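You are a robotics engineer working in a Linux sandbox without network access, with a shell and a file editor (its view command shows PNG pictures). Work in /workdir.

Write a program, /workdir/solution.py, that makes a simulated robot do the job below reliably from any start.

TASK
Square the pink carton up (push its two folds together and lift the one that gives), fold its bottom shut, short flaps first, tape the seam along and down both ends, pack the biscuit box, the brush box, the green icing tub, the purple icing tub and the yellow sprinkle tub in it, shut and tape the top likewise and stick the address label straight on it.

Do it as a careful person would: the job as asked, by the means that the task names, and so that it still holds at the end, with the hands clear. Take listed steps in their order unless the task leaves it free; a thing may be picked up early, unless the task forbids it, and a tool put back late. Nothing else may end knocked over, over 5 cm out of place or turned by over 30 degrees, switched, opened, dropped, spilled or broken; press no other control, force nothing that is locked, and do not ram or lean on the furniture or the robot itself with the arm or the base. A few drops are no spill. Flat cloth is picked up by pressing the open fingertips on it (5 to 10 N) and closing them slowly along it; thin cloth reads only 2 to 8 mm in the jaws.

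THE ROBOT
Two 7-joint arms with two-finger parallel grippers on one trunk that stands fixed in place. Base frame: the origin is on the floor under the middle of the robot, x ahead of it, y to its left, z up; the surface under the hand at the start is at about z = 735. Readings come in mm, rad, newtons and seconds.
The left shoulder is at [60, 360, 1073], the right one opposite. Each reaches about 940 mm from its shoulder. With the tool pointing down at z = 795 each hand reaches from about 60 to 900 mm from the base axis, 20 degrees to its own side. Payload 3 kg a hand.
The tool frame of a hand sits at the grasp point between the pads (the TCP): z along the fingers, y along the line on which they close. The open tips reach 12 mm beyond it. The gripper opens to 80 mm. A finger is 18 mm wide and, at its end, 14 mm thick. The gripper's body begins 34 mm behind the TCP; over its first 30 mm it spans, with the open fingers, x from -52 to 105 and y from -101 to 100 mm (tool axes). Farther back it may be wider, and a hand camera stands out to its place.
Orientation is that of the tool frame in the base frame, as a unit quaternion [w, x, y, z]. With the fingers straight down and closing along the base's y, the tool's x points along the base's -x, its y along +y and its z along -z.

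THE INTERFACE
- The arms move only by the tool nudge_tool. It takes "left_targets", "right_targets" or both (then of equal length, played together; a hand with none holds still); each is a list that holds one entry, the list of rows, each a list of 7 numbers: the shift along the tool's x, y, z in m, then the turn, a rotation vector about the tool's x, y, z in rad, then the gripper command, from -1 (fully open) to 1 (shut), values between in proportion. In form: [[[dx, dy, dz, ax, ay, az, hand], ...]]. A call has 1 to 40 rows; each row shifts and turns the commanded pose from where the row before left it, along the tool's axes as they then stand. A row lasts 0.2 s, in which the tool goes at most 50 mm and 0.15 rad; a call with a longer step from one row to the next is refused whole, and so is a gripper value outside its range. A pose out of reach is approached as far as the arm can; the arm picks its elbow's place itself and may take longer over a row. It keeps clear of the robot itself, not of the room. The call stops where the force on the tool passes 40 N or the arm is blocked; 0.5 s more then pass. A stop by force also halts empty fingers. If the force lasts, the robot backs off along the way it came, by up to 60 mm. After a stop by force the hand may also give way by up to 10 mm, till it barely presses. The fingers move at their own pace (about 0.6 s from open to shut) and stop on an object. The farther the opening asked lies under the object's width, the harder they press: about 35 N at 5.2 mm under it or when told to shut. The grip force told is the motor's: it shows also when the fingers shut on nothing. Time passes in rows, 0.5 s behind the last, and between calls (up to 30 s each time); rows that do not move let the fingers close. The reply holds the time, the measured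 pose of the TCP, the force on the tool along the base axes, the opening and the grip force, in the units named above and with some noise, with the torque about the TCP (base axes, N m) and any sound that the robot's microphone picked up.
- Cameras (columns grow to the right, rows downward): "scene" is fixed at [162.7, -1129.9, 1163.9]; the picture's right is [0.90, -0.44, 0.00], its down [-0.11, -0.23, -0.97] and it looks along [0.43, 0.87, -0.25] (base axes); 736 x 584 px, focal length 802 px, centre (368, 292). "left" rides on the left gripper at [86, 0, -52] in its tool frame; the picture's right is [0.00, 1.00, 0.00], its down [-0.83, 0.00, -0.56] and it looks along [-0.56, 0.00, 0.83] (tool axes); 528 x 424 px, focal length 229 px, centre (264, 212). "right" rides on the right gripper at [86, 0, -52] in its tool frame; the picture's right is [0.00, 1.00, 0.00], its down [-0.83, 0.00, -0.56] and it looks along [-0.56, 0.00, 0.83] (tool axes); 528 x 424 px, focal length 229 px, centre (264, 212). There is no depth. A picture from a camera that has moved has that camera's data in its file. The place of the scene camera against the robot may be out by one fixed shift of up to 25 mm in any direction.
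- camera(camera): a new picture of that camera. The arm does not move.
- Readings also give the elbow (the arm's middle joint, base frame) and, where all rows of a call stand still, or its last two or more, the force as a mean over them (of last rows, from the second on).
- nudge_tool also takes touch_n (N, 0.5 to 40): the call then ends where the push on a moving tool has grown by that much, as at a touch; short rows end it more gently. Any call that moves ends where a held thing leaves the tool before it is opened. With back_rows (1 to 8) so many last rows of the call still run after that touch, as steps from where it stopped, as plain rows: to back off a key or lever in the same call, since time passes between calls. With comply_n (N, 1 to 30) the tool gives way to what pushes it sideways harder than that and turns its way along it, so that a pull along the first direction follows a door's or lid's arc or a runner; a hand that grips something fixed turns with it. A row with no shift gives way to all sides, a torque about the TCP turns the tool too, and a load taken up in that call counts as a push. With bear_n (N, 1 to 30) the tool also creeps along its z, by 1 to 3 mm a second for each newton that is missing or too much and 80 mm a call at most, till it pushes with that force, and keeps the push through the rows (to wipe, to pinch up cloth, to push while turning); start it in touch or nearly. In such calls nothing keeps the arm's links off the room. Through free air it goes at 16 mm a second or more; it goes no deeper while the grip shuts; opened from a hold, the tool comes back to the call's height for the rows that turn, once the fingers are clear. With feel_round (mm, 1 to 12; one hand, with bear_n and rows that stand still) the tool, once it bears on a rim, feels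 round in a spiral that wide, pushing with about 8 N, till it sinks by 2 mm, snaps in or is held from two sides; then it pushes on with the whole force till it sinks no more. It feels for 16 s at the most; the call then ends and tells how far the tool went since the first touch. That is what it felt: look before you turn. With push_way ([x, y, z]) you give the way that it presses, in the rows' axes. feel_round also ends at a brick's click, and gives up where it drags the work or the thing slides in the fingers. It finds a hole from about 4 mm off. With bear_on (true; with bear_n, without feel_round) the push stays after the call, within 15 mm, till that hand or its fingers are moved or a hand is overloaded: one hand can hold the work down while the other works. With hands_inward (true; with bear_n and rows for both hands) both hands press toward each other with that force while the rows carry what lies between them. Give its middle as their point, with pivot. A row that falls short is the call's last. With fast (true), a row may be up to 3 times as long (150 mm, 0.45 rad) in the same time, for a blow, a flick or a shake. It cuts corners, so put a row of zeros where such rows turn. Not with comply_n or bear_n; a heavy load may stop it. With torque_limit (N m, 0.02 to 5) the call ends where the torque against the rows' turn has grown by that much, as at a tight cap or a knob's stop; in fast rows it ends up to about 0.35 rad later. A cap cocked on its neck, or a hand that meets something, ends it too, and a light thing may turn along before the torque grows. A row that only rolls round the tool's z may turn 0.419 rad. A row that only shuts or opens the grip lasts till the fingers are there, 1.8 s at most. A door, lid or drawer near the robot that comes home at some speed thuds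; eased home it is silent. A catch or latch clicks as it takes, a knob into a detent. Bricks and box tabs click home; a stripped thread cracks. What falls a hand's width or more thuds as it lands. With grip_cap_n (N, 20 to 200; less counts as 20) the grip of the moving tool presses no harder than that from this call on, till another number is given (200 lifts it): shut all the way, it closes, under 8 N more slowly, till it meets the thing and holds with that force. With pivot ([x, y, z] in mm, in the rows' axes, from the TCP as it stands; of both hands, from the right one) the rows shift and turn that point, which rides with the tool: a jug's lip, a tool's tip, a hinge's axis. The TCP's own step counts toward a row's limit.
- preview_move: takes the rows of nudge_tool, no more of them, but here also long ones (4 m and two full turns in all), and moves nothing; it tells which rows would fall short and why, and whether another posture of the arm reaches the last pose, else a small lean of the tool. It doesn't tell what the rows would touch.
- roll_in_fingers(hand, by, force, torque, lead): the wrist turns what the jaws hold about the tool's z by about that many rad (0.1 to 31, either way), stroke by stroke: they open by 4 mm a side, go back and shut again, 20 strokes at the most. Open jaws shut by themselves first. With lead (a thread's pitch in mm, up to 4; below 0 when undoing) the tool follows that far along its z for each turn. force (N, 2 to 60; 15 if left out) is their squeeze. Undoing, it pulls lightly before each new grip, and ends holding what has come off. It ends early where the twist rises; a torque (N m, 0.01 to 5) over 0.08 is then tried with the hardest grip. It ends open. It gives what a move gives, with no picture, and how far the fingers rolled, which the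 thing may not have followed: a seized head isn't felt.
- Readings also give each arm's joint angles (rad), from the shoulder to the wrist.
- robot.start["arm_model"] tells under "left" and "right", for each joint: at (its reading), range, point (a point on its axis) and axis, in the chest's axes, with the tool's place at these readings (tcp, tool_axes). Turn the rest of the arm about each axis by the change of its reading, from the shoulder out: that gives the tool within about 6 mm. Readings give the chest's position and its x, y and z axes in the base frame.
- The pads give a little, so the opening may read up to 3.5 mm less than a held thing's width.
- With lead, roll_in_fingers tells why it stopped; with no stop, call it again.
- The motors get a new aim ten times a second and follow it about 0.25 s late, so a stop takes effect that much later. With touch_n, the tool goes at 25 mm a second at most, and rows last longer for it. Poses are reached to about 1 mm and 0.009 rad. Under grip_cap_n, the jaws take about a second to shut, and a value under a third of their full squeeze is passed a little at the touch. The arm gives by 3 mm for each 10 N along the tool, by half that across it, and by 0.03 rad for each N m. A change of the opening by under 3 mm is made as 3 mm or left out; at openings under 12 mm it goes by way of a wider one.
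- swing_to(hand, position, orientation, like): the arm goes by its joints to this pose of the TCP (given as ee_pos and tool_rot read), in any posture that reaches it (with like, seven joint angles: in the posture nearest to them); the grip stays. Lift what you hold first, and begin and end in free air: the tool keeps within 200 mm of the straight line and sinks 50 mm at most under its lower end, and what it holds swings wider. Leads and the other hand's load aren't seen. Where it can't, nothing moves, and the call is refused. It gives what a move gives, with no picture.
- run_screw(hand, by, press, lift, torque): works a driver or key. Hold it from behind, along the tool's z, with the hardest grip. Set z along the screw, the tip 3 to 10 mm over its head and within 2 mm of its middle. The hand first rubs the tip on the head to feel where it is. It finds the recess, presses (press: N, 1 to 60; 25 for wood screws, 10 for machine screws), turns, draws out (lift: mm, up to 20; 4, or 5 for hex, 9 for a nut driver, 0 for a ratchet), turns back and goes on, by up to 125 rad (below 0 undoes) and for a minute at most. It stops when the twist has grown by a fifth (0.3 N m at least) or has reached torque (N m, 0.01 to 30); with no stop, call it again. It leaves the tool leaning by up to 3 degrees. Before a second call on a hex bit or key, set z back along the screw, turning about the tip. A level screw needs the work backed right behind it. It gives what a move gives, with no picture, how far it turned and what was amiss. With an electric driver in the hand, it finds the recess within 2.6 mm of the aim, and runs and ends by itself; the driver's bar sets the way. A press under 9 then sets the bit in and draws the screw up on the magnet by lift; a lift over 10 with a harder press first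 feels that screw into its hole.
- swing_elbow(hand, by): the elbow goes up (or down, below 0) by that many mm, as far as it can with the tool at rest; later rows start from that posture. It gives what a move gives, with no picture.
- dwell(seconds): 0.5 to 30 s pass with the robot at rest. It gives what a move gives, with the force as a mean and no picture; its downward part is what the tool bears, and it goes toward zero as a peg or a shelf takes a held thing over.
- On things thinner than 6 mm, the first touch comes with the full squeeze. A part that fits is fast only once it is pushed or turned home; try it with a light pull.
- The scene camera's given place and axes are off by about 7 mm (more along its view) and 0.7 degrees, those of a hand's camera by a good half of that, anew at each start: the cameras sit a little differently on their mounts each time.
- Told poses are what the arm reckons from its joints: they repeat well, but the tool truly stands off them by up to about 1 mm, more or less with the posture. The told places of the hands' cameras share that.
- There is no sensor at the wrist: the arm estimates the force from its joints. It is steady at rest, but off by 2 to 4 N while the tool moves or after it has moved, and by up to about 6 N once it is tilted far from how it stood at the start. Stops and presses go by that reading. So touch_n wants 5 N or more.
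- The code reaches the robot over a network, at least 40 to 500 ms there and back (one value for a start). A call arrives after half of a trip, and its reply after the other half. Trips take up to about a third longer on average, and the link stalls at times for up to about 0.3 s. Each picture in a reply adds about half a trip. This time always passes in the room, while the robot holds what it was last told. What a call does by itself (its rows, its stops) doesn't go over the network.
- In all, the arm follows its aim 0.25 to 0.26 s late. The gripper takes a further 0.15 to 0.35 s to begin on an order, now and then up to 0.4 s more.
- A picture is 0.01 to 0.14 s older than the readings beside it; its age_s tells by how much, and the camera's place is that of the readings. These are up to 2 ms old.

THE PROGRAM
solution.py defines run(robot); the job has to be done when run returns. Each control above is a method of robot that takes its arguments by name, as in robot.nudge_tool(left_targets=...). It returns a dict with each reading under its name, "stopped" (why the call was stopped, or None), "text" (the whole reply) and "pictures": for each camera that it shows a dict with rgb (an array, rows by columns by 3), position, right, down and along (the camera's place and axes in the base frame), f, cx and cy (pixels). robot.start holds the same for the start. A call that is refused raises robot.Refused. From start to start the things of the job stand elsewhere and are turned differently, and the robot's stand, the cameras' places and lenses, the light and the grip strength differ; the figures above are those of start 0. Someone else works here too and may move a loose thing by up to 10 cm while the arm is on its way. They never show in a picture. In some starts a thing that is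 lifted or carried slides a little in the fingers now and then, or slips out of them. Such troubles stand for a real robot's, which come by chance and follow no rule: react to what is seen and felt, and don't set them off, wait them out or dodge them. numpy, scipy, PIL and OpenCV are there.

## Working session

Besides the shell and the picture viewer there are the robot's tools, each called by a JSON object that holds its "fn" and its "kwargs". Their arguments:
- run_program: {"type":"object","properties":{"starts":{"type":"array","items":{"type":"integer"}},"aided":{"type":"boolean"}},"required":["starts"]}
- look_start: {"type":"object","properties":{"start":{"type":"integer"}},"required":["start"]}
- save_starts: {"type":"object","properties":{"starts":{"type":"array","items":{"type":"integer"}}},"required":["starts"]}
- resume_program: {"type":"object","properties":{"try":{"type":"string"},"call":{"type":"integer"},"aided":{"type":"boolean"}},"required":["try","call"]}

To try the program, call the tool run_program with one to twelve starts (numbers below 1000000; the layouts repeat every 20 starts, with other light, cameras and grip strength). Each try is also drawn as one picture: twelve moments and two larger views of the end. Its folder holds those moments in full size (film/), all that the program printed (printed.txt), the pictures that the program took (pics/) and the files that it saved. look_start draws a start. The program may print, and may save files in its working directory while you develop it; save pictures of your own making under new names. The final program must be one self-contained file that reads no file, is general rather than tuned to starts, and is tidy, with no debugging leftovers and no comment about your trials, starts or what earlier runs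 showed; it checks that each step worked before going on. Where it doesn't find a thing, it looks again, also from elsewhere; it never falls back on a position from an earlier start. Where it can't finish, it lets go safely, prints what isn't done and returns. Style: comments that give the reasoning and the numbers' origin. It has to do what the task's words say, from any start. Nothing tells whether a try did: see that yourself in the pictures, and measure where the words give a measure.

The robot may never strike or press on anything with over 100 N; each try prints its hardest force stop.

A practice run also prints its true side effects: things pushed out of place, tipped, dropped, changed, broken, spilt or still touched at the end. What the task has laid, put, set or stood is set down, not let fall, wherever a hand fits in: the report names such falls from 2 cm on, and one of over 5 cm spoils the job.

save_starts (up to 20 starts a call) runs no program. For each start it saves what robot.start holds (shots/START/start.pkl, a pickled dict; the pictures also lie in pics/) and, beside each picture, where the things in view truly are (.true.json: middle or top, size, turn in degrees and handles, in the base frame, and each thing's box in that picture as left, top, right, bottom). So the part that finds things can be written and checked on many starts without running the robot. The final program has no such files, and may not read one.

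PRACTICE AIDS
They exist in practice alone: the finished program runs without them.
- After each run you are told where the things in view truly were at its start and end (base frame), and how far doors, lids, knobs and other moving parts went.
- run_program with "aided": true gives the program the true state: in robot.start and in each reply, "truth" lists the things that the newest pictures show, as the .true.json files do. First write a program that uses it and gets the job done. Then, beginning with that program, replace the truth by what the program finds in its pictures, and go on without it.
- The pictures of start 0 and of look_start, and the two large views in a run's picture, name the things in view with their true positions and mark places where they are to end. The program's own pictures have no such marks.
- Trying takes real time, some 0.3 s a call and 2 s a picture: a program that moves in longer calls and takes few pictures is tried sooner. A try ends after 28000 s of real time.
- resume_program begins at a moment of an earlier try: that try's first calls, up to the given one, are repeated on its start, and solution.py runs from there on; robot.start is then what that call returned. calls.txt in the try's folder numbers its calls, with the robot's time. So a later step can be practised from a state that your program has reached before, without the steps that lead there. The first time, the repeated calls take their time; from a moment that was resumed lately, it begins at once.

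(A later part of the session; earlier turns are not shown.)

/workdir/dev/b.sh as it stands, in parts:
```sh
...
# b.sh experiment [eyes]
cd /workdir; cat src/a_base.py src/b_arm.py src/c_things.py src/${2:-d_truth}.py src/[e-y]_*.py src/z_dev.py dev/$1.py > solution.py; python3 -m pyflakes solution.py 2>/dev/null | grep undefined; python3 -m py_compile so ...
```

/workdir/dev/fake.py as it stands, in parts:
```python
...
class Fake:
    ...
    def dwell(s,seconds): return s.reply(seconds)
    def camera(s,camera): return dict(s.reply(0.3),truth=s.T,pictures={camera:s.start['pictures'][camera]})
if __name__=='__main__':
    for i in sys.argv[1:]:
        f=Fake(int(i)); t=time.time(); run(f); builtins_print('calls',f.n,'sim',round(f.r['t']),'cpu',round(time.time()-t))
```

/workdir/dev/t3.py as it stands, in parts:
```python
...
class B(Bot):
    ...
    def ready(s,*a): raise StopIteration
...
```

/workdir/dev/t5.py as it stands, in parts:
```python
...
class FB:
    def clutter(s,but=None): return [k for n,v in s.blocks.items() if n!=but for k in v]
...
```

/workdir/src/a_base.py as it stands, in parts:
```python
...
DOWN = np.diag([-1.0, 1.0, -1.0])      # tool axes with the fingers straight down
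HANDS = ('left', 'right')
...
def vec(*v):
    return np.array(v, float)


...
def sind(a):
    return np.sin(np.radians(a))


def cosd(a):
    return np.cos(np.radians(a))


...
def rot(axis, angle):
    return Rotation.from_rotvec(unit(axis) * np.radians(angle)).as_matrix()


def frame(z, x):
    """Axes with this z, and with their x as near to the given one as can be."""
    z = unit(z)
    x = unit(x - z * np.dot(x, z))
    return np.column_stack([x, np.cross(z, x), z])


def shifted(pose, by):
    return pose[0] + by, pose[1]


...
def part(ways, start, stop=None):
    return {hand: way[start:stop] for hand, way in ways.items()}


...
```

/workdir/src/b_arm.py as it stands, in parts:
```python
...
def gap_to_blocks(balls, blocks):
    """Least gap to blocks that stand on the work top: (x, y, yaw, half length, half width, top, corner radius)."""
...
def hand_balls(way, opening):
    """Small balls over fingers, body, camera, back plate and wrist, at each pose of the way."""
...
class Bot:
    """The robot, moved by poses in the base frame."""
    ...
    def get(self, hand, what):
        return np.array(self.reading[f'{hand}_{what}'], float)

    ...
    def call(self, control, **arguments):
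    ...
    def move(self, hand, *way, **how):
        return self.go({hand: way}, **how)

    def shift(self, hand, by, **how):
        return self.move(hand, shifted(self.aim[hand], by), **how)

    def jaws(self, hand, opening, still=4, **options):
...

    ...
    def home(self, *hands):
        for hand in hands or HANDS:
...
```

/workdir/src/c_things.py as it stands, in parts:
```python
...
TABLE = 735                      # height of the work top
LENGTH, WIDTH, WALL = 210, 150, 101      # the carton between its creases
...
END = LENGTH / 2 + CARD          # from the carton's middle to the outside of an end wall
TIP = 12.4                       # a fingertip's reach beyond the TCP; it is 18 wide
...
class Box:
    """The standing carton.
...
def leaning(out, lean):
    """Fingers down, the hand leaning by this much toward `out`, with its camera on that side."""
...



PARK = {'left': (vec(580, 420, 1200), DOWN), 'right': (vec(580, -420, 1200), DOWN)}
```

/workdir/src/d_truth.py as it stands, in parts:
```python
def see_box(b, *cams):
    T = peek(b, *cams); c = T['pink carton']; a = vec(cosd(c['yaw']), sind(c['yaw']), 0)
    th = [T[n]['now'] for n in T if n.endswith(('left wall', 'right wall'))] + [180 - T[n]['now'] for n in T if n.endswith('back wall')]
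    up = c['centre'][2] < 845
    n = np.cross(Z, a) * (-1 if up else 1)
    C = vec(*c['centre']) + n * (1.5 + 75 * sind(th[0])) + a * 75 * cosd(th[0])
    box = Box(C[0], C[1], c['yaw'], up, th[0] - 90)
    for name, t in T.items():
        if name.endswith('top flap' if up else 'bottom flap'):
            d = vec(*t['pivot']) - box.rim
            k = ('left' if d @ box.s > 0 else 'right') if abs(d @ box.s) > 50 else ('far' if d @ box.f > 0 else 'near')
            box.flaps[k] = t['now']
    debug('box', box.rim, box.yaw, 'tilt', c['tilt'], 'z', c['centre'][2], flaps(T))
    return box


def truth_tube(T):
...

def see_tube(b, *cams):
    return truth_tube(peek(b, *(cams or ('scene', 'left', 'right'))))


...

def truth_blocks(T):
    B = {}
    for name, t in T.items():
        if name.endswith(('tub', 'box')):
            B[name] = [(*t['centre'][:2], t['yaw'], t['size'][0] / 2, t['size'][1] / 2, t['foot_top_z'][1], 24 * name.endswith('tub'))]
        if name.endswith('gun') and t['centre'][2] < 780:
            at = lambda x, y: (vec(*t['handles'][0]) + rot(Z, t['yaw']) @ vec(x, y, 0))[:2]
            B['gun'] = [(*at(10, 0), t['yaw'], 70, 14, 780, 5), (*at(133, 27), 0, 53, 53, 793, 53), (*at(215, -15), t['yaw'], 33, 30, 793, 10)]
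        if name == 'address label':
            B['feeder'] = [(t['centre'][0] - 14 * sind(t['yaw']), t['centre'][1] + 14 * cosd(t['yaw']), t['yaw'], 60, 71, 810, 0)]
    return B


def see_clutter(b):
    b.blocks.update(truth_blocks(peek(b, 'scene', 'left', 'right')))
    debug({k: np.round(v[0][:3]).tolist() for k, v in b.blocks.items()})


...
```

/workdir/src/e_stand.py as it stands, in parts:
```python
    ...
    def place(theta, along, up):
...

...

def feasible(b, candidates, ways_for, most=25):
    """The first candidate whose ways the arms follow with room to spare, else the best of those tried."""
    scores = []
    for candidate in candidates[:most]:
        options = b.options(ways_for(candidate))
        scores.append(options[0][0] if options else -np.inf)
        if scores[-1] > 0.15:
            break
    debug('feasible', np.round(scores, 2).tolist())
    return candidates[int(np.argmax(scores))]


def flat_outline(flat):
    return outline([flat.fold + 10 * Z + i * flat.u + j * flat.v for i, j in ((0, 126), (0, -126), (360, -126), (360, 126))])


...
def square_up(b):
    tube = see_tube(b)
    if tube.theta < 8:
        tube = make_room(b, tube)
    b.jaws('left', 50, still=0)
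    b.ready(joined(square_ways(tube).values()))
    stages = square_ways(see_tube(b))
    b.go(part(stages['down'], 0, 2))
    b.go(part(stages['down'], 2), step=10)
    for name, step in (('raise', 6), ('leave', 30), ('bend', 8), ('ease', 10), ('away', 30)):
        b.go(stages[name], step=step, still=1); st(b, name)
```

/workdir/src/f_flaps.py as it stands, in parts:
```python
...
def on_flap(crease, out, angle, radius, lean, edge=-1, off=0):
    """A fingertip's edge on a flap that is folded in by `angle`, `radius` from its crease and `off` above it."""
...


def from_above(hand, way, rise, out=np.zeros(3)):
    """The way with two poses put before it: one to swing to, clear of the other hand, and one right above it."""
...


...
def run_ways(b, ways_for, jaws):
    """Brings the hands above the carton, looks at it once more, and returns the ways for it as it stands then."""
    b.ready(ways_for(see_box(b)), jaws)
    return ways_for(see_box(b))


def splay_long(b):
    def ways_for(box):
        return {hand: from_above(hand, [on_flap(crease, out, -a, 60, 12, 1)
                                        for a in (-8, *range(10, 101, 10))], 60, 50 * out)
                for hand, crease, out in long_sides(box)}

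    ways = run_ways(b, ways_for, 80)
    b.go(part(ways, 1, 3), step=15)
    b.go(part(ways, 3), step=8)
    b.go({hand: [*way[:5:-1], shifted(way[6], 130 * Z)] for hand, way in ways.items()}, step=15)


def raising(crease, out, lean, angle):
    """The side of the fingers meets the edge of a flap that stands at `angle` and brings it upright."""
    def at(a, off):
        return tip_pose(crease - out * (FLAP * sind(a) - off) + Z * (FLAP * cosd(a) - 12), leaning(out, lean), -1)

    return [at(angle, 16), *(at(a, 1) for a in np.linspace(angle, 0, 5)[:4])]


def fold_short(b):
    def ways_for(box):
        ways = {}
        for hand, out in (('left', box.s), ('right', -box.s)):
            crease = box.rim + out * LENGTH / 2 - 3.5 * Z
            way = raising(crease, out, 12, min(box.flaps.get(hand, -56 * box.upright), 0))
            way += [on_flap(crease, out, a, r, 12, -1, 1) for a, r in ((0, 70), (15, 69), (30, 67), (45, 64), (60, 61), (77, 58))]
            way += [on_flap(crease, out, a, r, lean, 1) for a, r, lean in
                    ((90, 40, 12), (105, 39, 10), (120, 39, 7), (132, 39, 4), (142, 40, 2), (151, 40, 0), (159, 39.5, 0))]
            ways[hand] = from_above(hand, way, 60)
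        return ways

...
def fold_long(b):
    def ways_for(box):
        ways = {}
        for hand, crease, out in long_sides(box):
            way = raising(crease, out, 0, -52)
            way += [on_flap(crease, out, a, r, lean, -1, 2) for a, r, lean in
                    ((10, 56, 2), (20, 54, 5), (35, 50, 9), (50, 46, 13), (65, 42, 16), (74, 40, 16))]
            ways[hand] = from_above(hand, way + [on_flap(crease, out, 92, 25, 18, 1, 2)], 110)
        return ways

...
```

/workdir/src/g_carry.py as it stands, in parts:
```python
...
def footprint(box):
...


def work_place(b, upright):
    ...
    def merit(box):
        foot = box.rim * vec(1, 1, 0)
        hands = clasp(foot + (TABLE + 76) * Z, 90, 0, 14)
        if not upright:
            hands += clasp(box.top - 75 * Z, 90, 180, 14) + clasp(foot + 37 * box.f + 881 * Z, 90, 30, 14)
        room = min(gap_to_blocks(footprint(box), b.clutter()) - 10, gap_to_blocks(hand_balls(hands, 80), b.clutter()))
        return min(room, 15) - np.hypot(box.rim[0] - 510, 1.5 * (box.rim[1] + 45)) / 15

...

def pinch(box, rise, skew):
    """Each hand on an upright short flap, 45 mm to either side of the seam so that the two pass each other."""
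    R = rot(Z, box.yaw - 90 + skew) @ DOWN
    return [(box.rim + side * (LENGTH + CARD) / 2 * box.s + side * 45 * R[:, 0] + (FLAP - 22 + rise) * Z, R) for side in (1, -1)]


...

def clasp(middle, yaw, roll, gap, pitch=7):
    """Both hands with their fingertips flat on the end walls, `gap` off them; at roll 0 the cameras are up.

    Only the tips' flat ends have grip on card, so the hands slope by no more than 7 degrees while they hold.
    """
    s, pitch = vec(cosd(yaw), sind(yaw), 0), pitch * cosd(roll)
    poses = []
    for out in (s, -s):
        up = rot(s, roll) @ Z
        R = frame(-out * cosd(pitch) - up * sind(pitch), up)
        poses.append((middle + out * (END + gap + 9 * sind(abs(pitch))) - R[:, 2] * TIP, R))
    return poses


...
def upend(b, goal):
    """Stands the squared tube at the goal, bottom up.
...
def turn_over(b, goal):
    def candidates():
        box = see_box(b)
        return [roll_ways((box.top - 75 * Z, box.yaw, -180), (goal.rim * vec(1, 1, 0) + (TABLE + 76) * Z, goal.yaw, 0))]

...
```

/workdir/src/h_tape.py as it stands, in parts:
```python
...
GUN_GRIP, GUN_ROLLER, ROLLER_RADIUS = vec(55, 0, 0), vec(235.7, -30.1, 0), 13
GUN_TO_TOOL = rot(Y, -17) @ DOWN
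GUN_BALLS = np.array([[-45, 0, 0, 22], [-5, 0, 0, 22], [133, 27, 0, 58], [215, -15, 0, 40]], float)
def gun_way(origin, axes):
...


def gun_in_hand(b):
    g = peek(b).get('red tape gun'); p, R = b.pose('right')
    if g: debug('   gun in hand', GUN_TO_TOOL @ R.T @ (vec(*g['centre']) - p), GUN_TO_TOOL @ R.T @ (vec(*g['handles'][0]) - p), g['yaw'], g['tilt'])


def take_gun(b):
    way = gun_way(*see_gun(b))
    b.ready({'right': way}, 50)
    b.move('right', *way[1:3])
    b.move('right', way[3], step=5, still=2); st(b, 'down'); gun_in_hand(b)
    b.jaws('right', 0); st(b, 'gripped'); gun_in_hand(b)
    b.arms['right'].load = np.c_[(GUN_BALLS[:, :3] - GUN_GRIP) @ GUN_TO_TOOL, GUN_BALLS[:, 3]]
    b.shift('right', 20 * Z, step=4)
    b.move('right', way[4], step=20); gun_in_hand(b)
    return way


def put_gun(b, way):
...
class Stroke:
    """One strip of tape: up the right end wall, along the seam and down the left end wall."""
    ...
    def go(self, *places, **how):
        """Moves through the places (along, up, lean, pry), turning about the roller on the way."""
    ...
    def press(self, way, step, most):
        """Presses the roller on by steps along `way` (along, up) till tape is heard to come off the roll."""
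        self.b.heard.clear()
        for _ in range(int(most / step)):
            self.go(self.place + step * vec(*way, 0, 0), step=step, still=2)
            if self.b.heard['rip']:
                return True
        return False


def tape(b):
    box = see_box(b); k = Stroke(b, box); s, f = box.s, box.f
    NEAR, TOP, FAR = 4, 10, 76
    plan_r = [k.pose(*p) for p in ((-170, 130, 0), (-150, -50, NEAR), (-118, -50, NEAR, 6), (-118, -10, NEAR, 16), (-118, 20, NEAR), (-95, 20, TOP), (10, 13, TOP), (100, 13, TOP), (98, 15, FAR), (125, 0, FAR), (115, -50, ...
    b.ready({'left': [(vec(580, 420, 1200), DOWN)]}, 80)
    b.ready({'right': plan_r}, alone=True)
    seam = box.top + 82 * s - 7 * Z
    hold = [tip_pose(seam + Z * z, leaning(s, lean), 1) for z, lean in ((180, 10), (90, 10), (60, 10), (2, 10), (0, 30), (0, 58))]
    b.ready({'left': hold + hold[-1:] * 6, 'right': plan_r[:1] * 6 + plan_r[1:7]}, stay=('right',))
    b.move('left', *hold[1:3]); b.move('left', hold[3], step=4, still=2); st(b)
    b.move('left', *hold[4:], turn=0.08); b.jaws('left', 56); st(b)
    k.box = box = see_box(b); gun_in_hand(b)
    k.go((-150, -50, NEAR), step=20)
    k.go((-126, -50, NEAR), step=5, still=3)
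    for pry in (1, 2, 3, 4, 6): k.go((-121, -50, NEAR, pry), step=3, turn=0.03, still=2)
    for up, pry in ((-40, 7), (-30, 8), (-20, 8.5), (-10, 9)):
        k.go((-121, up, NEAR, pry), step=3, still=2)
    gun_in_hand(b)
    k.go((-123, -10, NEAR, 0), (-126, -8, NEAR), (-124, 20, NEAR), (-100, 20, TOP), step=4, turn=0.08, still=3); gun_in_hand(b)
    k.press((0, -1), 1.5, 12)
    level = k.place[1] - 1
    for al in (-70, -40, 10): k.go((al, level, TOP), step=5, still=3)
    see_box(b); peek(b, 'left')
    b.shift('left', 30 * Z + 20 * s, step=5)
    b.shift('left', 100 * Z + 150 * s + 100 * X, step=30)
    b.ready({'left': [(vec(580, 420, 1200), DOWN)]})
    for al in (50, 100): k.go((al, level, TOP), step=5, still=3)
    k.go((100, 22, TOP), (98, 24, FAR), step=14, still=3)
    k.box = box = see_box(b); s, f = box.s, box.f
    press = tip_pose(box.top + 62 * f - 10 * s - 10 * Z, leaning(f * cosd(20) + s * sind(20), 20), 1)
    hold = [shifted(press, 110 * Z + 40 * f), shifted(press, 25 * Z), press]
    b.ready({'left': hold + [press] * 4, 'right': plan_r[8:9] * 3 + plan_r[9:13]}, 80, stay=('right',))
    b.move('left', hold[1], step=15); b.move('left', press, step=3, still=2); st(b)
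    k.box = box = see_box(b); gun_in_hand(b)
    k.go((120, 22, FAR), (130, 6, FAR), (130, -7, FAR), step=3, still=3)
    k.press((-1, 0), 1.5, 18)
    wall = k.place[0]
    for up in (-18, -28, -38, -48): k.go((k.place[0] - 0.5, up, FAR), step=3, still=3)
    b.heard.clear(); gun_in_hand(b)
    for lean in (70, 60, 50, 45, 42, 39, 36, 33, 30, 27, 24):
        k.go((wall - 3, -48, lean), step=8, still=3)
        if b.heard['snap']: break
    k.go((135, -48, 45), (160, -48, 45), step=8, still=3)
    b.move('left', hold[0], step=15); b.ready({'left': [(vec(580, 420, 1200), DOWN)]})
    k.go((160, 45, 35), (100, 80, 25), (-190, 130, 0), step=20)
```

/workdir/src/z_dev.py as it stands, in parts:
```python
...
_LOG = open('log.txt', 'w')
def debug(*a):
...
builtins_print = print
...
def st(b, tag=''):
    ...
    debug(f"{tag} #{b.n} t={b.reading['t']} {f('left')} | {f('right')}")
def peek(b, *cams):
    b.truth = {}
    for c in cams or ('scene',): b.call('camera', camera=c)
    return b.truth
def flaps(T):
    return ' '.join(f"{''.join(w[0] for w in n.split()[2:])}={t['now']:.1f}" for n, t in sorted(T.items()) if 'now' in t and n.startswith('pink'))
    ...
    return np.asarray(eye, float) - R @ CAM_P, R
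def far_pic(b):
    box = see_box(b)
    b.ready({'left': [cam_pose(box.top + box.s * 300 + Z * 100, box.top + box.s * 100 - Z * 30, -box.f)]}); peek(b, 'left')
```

```bash
cd /workdir; python3 - <<'EOF'
s=open('src/e_stand.py').read()
a=s.index("    for name, step in (('raise'")
s=s[:a]+'''    for name, step in (('raise', 6), ('leave', 30), ('bend', 8), ('ease', 10), ('away', 30)):
        b.go(stages[name], step=step, still=1); st(b, name)
        if name == 'bend':
            b.dwell(4)                                     # a crease takes its set only with time
'''
open('src/e_stand.py','w').write(s)

s=open('src/g_carry.py').read()
a=s.index('def pinch('); e=s.index('def clasp(')
s=s[:a]+s[e:]
s=s.replace('''        room = min(gap_to_blocks(footprint(box), b.clutter()) - 10, gap_to_blocks(hand_balls(hands, 80), b.clutter()))
''','''        room = min(gap_to_blocks(footprint(box), b.clutter()) - 10, gap_to_blocks(hand_balls(hands, 80), b.clutter()),
                   gap_to_blocks(taping_balls(box), b.blocks['feeder']))
''')
s+='''

def shove(b, goal):
    """Slides the open carton to the goal, with two fingers against a wall from inside."""
    for axis, half in (('f', WIDTH / 2), ('s', LENGTH / 2)):
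        def way_for(box):
            far = (goal.rim - box.rim) @ getattr(box, axis)
            out = getattr(box, axis) * np.sign(far)
            R = frame(-Z, -rot(Z, goal.yaw - box.yaw) @ out)
            start = box.rim - 11 * Z + (half - 9) * out
            end = start + abs(far) * out
            return [(start - 12 * out + 120 * Z, R), (start - 12 * out, R), (end, R), (end - 8 * out, R), (end - 8 * out + 120 * Z, R)]

        if abs((goal.rim - b.box.rim) @ getattr(b.box, axis)) > 12:
            way = way_for(b.box)
            hand = max(HANDS, key=lambda hand: score(b, {hand: way}, alone=True))
            b.home(other(hand))
            b.ready({hand: way}, 80)
            way = way_for(see_box(b))
            b.move(hand, *way[:2], step=20)
            b.move(hand, *way[2:4], step=8)
            b.move(hand, way[4])
            b.box.rim = b.box.rim + (goal.rim - b.box.rim) @ getattr(b.box, axis) * getattr(b.box, axis)
            see_box(b)
'''
open('src/g_carry.py','w').write(s)

s=open('src/e_stand.py').read()
a=s.index('def feasible('); e=s.index('def flat_outline')
s=s[:a]+'''def score(b, ways, **how):
    options = b.options(ways, **how)
    return options[0][0] if options else -9


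def other(hand):
    return HANDS[hand == 'left']


'''+s[e:]
open('src/e_stand.py','w').write(s)

s=open('src/f_flaps.py').read()
s=s.replace("b.ready(ways_for(see_box(b)), jaws)","b.ready(ways_for(b.box), jaws)")
a=s.index('def splay_long'); e=s.index('def raising')
s=s[:a]+'''def short_sides(box):
    return [(hand, box.rim + out * LENGTH / 2 - 3.5 * Z, out) for hand, out in zip(HANDS, (box.s, -box.s))]


def splay(b, sides, jaws):
    """Bends two flaps out of the way. For packing they go farther, and are held there so that they stay low."""
    most = 118 if b.box.upright else 100

    def ways_for(box):
        return {hand: from_above(hand, [on_flap(crease, out, -a, 60, 12, 1) for a in (-8, *np.linspace(10, most, 10))], 60, 50 * out)
                for hand, crease, out in sides(box)}

    ways = run_ways(b, ways_for, jaws)
    b.go(part(ways, 1, 3), step=20)
    b.go(part(ways, 3), step=10)
    if b.box.upright:
        b.dwell(3)
    b.go({hand: [*way[:5:-1], shifted(way[6], 130 * Z)] for hand, way in ways.items()}, step=20)


'''+s[e:]
s=s.replace('''        for hand, out in (('left', box.s), ('right', -box.s)):
            crease = box.rim + out * LENGTH / 2 - 3.5 * Z
            way = raising(crease, out, 12, min(box.flaps.get(hand, -56 * box.upright), 0))''','''        for hand, crease, out in short_sides(box):
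            way = raising(crease, out, 12, min(box.flaps.get(hand, -70 * box.upright) - 4, 0))''')
s=s.replace("way = raising(crease, out, 0, -52)","way = raising(crease, out, 0, box.flaps.get('far' if hand == 'left' else 'near', -70 if box.upright else -50) - 4)")
open('src/f_flaps.py','w').write(s)

s=open('src/h_tape.py').read()
s=s.replace('''def tape(b):''','''def taping_balls(box):
    """The hand and the gun where they come lowest, at the left end wall."""
    way = [Stroke(None, box).pose(*place) for place in ((115, -50, 76), (117, -48, 55), (160, -48, 45))]
    gun = (GUN_BALLS[:, :3] - GUN_GRIP) @ GUN_TO_TOOL
    return np.vstack([hand_balls(way, 22), *(np.c_[p + gun @ R.T, GUN_BALLS[:, 3]] for p, R in way)])


def tape(b):''')
s=s.replace("    box = see_box(b); k = Stroke(b, box)","    box = b.box; k = Stroke(b, box)")
s=s.replace("    see_box(b); peek(b, 'left')\n","")
s=s.replace("""    g = peek(b).get('red tape gun'); p, R""","""    g = peek(b, 'scene', 'right', kind='gun in hand').get('red tape gun'); p, R""")
s=s.replace("st(b, 'down'); gun_in_hand(b)\n    b.jaws('right', 0); st(b, 'gripped'); gun_in_hand(b)","st(b, 'down')\n    b.jaws('right', 0); st(b, 'gripped')")
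s=s.replace("""    gun_in_hand(b)
    k.go((-123""","""    k.go((-123""").replace("k.box = box = see_box(b); gun_in_hand(b)","k.box = box = see_box(b)").replace("b.heard.clear(); gun_in_hand(b)","b.heard.clear()")
s=s.replace("""    way = gun_way(*see_gun(b))
    b.ready({'right': way}, 50)
    b.move('right', *way[1:3])
""","""    b.ready({'right': gun_way(*b.gun)}, 50)
    b.move('right', gun_way(*b.gun)[1])
    way = gun_way(*see_gun(b))
    b.move('right', *way[1:3])
""")
s=s.replace("""    b.move('right', way[4], step=20); gun_in_hand(b)""","""    b.move('right', way[4], step=25); gun_in_hand(b)""")
open('src/h_tape.py','w').write(s)

s=open('src/d_truth.py').read()
s=s.replace("T = peek(b, *cams); c = T['pink carton'];","T = peek(b, 'scene', 'left', 'right', kind='box')\n    if 'pink carton' not in T: debug('box not in truth'); return b.box\n    c = T['pink carton'];")
s=s.replace("n.endswith('back wall')]\n    up","n.endswith('back wall')] + [90]\n    up")
s=s.replace("    return box\n","    b.box = box\n    return box\n",1)
a=s.index('def see_tube'); e=s.index('def truth_blocks')
s=s[:a]+'''def see_tube(b):
    T = peek(b, 'scene', 'left', 'right', kind='tube')
    if 'pink carton' in T or 'pink carton back wall' in T: b.tube = truth_tube(T)
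    return b.tube


def see_gun(b):
    g = peek(b, 'right', kind='gun').get('red tape gun')
    if g: b.gun = vec(*g['handles'][0]), rot(Z, g['yaw'])
    return b.gun


def see_label(b):
    t = peek(b, 'scene', 'left', kind='label').get('address label')
    if t: b.label = vec(*t['centre']), vec(-sind(t['yaw']), cosd(t['yaw']), 0)
    return b.label


'''+s[e:]
a=s.index('def see_clutter')
s=s[:a]+'''def take_in(b, T):
    b.blocks.update(truth_blocks(T))
    if 'pink carton' in T or 'pink carton back wall' in T: b.tube = truth_tube(T)
    if 'red tape gun' in T: b.gun = vec(*T['red tape gun']['handles'][0]), rot(Z, T['red tape gun']['yaw'])
    if 'address label' in T: t = T['address label']; b.label = vec(*t['centre']), vec(-sind(t['yaw']), cosd(t['yaw']), 0)


def survey(b):
    take_in(b, b.truth); b.home(); take_in(b, peek(b, 'scene', 'left', 'right', kind='survey'))
    mid = b.tube.fold + 180 * b.tube.u; b.edge = mid[0] - 150
    for dx, dy, z, turn in ((-20, 190, 1040, 70), (90, 190, 1010, -35)):
        b.ready({hand: [(vec(max(mid[0] + dx, 430), mid[1] + side * dy, z), rot(Z, -side * turn) @ DOWN)] for hand, side in zip(HANDS, (1, -1))})
        take_in(b, peek(b, 'left', 'right', kind='survey'))
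    debug({k: np.round(v[0][:3]).tolist() for k, v in b.blocks.items()})


def see_thing(b, name, hand):
    t = peek(b, hand, kind='thing ' + name).get(name)
    if t:
        was = b.blocks[name][0]; b.blocks[name] = truth_blocks({name: t})[name]
        if np.hypot(*(vec(*was[:2]) - t['centre'][:2])) > 3: builtins_print('MOVED', name, was[:3], t['centre'], 't', b.reading['t'])
    return b.blocks[name][0][:3]
'''
open('src/d_truth.py','w').write(s)

s=open('src/z_dev.py').read()
a=s.index('def peek('); e=s.index('def flaps(')
s=s[:a]+'''_LOOKS = open('looks.jsonl', 'w') if _LOG.name == 'log.txt' else open('/dev/null', 'w')
def peek(b, *cams, kind=''):
    b.truth = {}
    for c in cams or ('scene',): b.call('camera', camera=c)
    _LOOKS.write(json.dumps({'n': b.n, 'kind': kind, 'step': getattr(b, 'step', ''), 'cams': cams or ('scene',), 'truth': b.truth,
                             'reading': {k: v for k, v in b.reading.items() if k.startswith(('left_', 'right_')) or k == 't'}}, default=lambda a: np.asarray(a).tolist()) + '\\n'); _LOOKS.flush()
    return b.truth
'''+s[e:]
open('src/z_dev.py','w').write(s)
EOF
cat > src/i_pack.py <<'EOF'


# ---------------------------------------------------------------- packing

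# Length, width and height, in the order of packing.
GOODS = {'green icing tub': (48, 48, 36), 'purple icing tub': (48, 48, 36), 'yellow sprinkle tub': (48, 48, 36),
         'biscuit box': (105, 52, 34), 'brush box': (140, 34, 20)}
# The short flaps are bent far into the carton to make them stay, which leaves the goods only the middle 60 mm
# of its length: three tubs on the floor, the biscuit box across them and the brush box on top. The hand is
# nearly as long as the opening, so it dips in tilted and leans its camera clear of the rim.
# A place is: along, across, the TCP's height, tilt and lean.
PLACES = ((-18, 36, 797, 14, 20), (-18, -36, 797, 14, 20), (18, 0, 797, 14, 14), (0, 0, 810, 0, 14), (0, 0, 828, 0, 0))


def pick_way(thing, name, yaw, lean):
    # Taken 2 mm under its top, a thing hangs as deep into the carton as can be; the fingertips stay off the table.
    pose = vec(*thing[:2], TABLE + min(GOODS[name][2] - 2, 34) - 3 * (name == 'brush box')), leaning(vec(cosd(yaw), sind(yaw), 0), -lean)
    return [shifted(pose, Z * rise) for rise in (240, 70, 0, 240)]


def stow_way(box, place, side):
    along, across, z, tilt, lean = place
    R = rot(np.cross(box.s * (np.sign(along) or 1), Z), tilt) @ leaning(box.f * side, -lean)
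    p = box.rim * vec(1, 1, 0) + along * box.s + across * box.f
    return [(p + Z * height, R) for height in (1000, 900, z)]


def open_carton(box):
    """The carton with its splayed flaps, as blocks."""
    return [(*box.rim[:2], box.yaw, length, width, box.rim[2] + 35, 0) for length, width in ((END + 72, 78), (END, 78 + 72))]


def picks(b, name, lean, box):
    """Yaws at which the hand fits over the thing, as (room, yaw), roomiest first."""
    thing, (length, width, _) = b.blocks[name][0], GOODS[name]
    yaws = np.arange(0, 360, 15) if length == width else thing[2] + vec(0, 180)
    blocks = b.clutter(name) + open_carton(box)
    return sorted(((min(gap_to_blocks(hand_balls(pick_way(thing, name, yaw, lean)[2:3], width + 18), blocks), 15), yaw)
                   for yaw in yaws), reverse=True)


def make_way(b, waiting):
    """Slides the carton away from the goods where the hand does not fit between; `waiting` is [(name, place)]."""
    def rooms(box):
        return (picks(b, name, place[4], box)[0][0] for name, place in waiting)

    def merit(box):
        passed = [Box(x, y, 90, True) for x, y in ((box.rim[0], b.box.rim[1]), box.rim[:2])]
        if min(gap_to_blocks(footprint(at), b.clutter()) for at in passed) < 8:
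            return -np.inf
        return np.minimum(list(rooms(box)), 10) @ vec(3, 1, 1, 1, 1)[:len(waiting)] - np.abs(box.rim - b.box.rim).sum() / 25

    if next(rooms(b.box)) < 8:
        x0, y0, _ = b.box.rim
        goal = max((Box(x, y0 + dy, 90, True) for x in np.arange(x0, max(b.edge + 70, 320), -25) for dy in range(-100, 101, 25)), key=merit)
        debug('make way', list(rooms(b.box)), goal.rim, list(rooms(goal)))
        shove(b, goal)


def pack(b, name, place):
    width, lean = GOODS[name][1], place[4]
    choices = []
    for hand in HANDS:
        stow = max((score(b, {hand: stow_way(b.box, place, side)}, alone=True), side) for side in ([np.sign(place[1])] if place[1] else (-1, 1)))
        for room, yaw in picks(b, name, lean, b.box)[:12]:
            options = b.options({hand: pick_way(b.blocks[name][0], name, yaw, lean)}, alone=True)
            if options:
                swing = np.abs(options[0][1][hand] - b.get(hand, 'joint angles')).max()
                choices.append((min(options[0][0], stow[0], 0.3) + room / 30 - swing / 50, hand, yaw, stow[1], room, options[0][0], stow[0]))
    debug(name, max(choices))
    _, hand, yaw, side, *_ = max(choices)
    b.ready({other(hand): [PARK[other(hand)]]})
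    way = pick_way(b.blocks[name][0], name, yaw, lean)
    b.ready({hand: way}, width + 18)
    see_thing(b, name, hand)
    b.move(hand, way[1])
    way = pick_way(see_thing(b, name, hand), name, yaw, lean)
    b.move(hand, way[1])
    b.move(hand, way[2], step=15)
    b.jaws(hand, 0); st(b, 'grip')
    b.move(hand, way[3], step=30)
    del b.blocks[name]
    b.ready({hand: stow_way(b.box, place, side)})
    way = stow_way(see_box(b), place, side); held(b, name, hand)
    b.move(hand, *way[:2]); b.move(hand, shifted(way[2], 50 * Z), step=15)
    touched = b.move(hand, way[2], step=5, touch_n=7); st(b, f'in {touched}'); peek(b, hand, kind='in ' + name); held(b, name, hand)
    b.jaws(hand, width + 8)
    b.move(hand, way[1], step=15)
    b.move(hand, way[0])
    t = peek(b, hand, kind='packed ' + name).get(name); box = b.box
    if t: debug('  lies at', vec((vec(*t['centre']) - box.rim) @ box.s, (vec(*t['centre']) - box.rim) @ box.f, t['centre'][2]), t['tilt'], t['yaw'])


def held(b, name, hand):
    t = b.truth.get(name); p, R = b.pose(hand)
    if t: debug('  in hand', R.T @ (vec(*t['centre']) - p), 'tilt', t['tilt'], 'w', b.get(hand, 'grip_width'))


def pack_all(b):
    waiting = list(zip(GOODS, PLACES))
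    while waiting:
        make_way(b, waiting)
        pack(b, *waiting.pop(0))
    shove(b, work_place(b, True))
EOF
cat > dev/e30.py <<'EOF'
def lab_pose(tip, d, pitch, side):
    z = d * cosd(pitch) - Z * sind(pitch); R = frame(z, side * np.cross(Z, d))
    return tip - z * TIP, R
def label_try(b):
    def way(side):
        c, d = b.label
        return [shifted(lab_pose(c - d * 39, d, 35, side), -d * a + Z * z) for a, z in ((60, 200), (50, 35), (0, 0), (0, 150))]
    side = max((1, -1), key=lambda s: score(b, {'left': way(s)})); debug('label', side, score(b, {'left': way(side)}))
    b.ready({'left': way(side)}, 40); see_label(b); b.move('left', way(side)[1]); c, d = see_label(b); w = way(side)
    b.move('left', w[2], step=6, still=2); st(b); debug(peek(b, 'scene', 'left').get('address label'))
    b.jaws('left', 0); st(b); debug(peek(b, 'scene', 'left').get('address label'))
    for i in range(5):
        b.shift('left', (10 * Z - 10 * d) * (1 + i // 2), step=4, still=2); st(b); debug(peek(b, 'scene', 'left').get('address label'))
def stand(b):
    for k in range(2):
        square_up(b)
        if abs(see_tube(b).theta - 87) < 6: break
    upend(b, work_place(b, False)); see_box(b)
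def seal(b):
    b.home(); see_box(b); way = take_gun(b); tape(b); put_gun(b, way); b.home(); see_box(b); far_pic(b); b.home()
STEPS = [('survey', survey), ('stand', stand), ('splay', lambda b: splay(b, long_sides, 80)), ('short', fold_short), ('long', fold_long), ('seal', seal),
         ('turn', lambda b: (turn_over(b, work_place(b, True)), see_box(b))), ('splay long', lambda b: splay(b, long_sides, 80)), ('splay short', lambda b: (splay(b, short_sides, 0), see_box(b))),
         ('pack', pack_all), ('top short', fold_short), ('top long', fold_long), ('top seal', seal), ('label', label_try)]
def run(robot):
    b = Bot(robot)
    for name, step in STEPS:
        b.step = name; debug('=====', name, b.n, b.reading['t'])
        try: step(b)
        except Trouble as e:
            builtins_print('TROUBLE in', name, 'call', b.n, e); st(b); peek(b, 'scene', 'left', 'right'); return
    builtins_print('END')
EOF
sed -i "s/^def far_pic(b):/def far_pic(b):/; s/    box = see_box(b)\n    b.ready({'left': \[cam_pose/XX/" src/z_dev.py
python3 - <<'EOF'
s=open('/workdir/src/z_dev.py').read()
s=s.replace("    box = see_box(b)\n    b.ready({'left': [cam_pose","    box = b.box\n    b.ready({'left': [cam_pose").replace("-box.f)]}); peek(b, 'left')","-box.f)]}); peek(b, 'left', kind='far')")
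open('/workdir/src/z_dev.py','w').write(s)
s=open('/workdir/dev/fake.py').read()
s=s.replace("if __name__=='__main__':\n","""if __name__=='__main__':
    _wp=work_place
    def work_place(b,up):
        b.fake=_wp(b,up); return b.fake
    def see_box(b):
        if not hasattr(b,'box') or b.box.upright!=b.fake.upright: b.box=b.fake
        return b.box
""")
open('/workdir/dev/fake.py','w').write(s)
EOF
dev/b.sh e30; python3 dev/fake.py 14 0 2>&1 | tail; grep -E '^(=====|make way|work place|[a-z]+ [a-z]+ (tub|box)|b[a-z]+ box)' /tmp/fake.log | cut -c1-220 | sed 's/np.float64//g' | head -24
```

```text
END
calls 472 sim 1011 cpu 9
END
calls 449 sim 957 cpu 7
===== survey 0 0.0
===== stand 13 20.1
work place [440.  -55.  911.5] -13.663396002508573
===== splay 69 126.49999999999996
===== short 75 144.09999999999994
===== long 82 174.49999999999994
===== seal 89 204.69999999999993
===== turn 189 422.09999999999957
work place [440. -55. 839.] -13.663396002508573
===== splay long 198 448.69999999999953
===== splay short 204 468.29999999999956
===== pack 211 489.2999999999996
green icing tub ((0.7681073485674714), 'right', np.int64(165), np.int64(1), 15, (0.6820671512293234), (0.48875712561106033))
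purple icing tub ((0.778407710970685), 'right', np.int64(345), np.int64(-1), 15, (0.3542880482824815), (0.7785311417907899))
yellow sprinkle tub ((0.6973891643673527), 'right', np.int64(270), -1, (12.490028814188065), (0.3773138228249306), (0.6904926311935888))
biscuit box ((0.674281835071914), 'left', (150.0), -1, (11.679119053423278), (0.4695984542268896), (0.8349121396246998))
make way [(-64.0)] [390.  45. 839.] [15]
brush box ((0.787511724614195), 'right', (-90.0), 1, 15, (0.7341751125998583), (0.5725594892992865))
work place [440. -55. 839.] -13.663396002508573
===== top short 329 699.299999999998
===== top long 337 733.499999999998
===== top seal 344 764.499999999998
===== label 444 981.899999999997
===== survey 0 0.0
```

```bash
cd /workdir; ls; wc -l src/*.py dev/e30.py; cat dev/e30.py; cat dev/b.sh
```

```text
__pycache__
dev
pics
runs
shots
solution.py
src
start0
v
   88 src/a_base.py
  252 src/b_arm.py
   51 src/c_things.py
   84 src/d_truth.py
  114 src/e_stand.py
   92 src/f_flaps.py
  111 src/g_carry.py
  135 src/h_tape.py
  104 src/i_pack.py
   46 src/z_dev.py
   31 dev/e30.py
 1108 total
def lab_pose(tip, d, pitch, side):
    z = d * cosd(pitch) - Z * sind(pitch); R = frame(z, side * np.cross(Z, d))
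    return tip - z * TIP, R
def label_try(b):
    def way(side):
        c, d = b.label
        return [shifted(lab_pose(c - d * 39, d, 35, side), -d * a + Z * z) for a, z in ((60, 200), (50, 35), (0, 0), (0, 150))]
    side = max((1, -1), key=lambda s: score(b, {'left': way(s)})); debug('label', side, score(b, {'left': way(side)}))
    b.ready({'left': way(side)}, 40); see_label(b); b.move('left', way(side)[1]); c, d = see_label(b); w = way(side)
    b.move('left', w[2], step=6, still=2); st(b); debug(peek(b, 'scene', 'left').get('address label'))
    b.jaws('left', 0); st(b); debug(peek(b, 'scene', 'left').get('address label'))
    for i in range(5):
        b.shift('left', (10 * Z - 10 * d) * (1 + i // 2), step=4, still=2); st(b); debug(peek(b, 'scene', 'left').get('address label'))
def stand(b):
    for k in range(2):
        square_up(b)
        if abs(see_tube(b).theta - 87) < 6: break
    upend(b, work_place(b, False)); see_box(b)
def seal(b):
    b.home(); see_box(b); way = take_gun(b); tape(b); put_gun(b, way); b.home(); see_box(b); far_pic(b); b.home()
STEPS = [('survey', survey), ('stand', stand), ('splay', lambda b: splay(b, long_sides, 80)), ('short', fold_short), ('long', fold_long), ('seal', seal),
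         ('turn', lambda b: (turn_over(b, work_place(b, True)), see_box(b))), ('splay long', lambda b: splay(b, long_sides, 80)), ('splay short', lambda b: (splay(b, short_sides, 0), see_box(b))),
         ('pack', pack_all), ('top short', fold_short), ('top long', fold_long), ('top seal', seal), ('label', label_try)]
def run(robot):
    b = Bot(robot)
    for name, step in STEPS:
        b.step = name; debug('=====', name, b.n, b.reading['t'])
        try: step(b)
        except Trouble as e:
            builtins_print('TROUBLE in', name, 'call', b.n, e); st(b); peek(b, 'scene', 'left', 'right'); return
    builtins_print('END')
#!/bin/bash
# b.sh experiment [eyes]
cd /workdir; cat src/a_base.py src/b_arm.py src/c_things.py src/${2:-d_truth}.py src/[e-y]_*.py src/z_dev.py dev/$1.py > solution.py; python3 -m pyflakes solution.py 2>/dev/null | grep undefined; python3 -m py_compile solution.py
```

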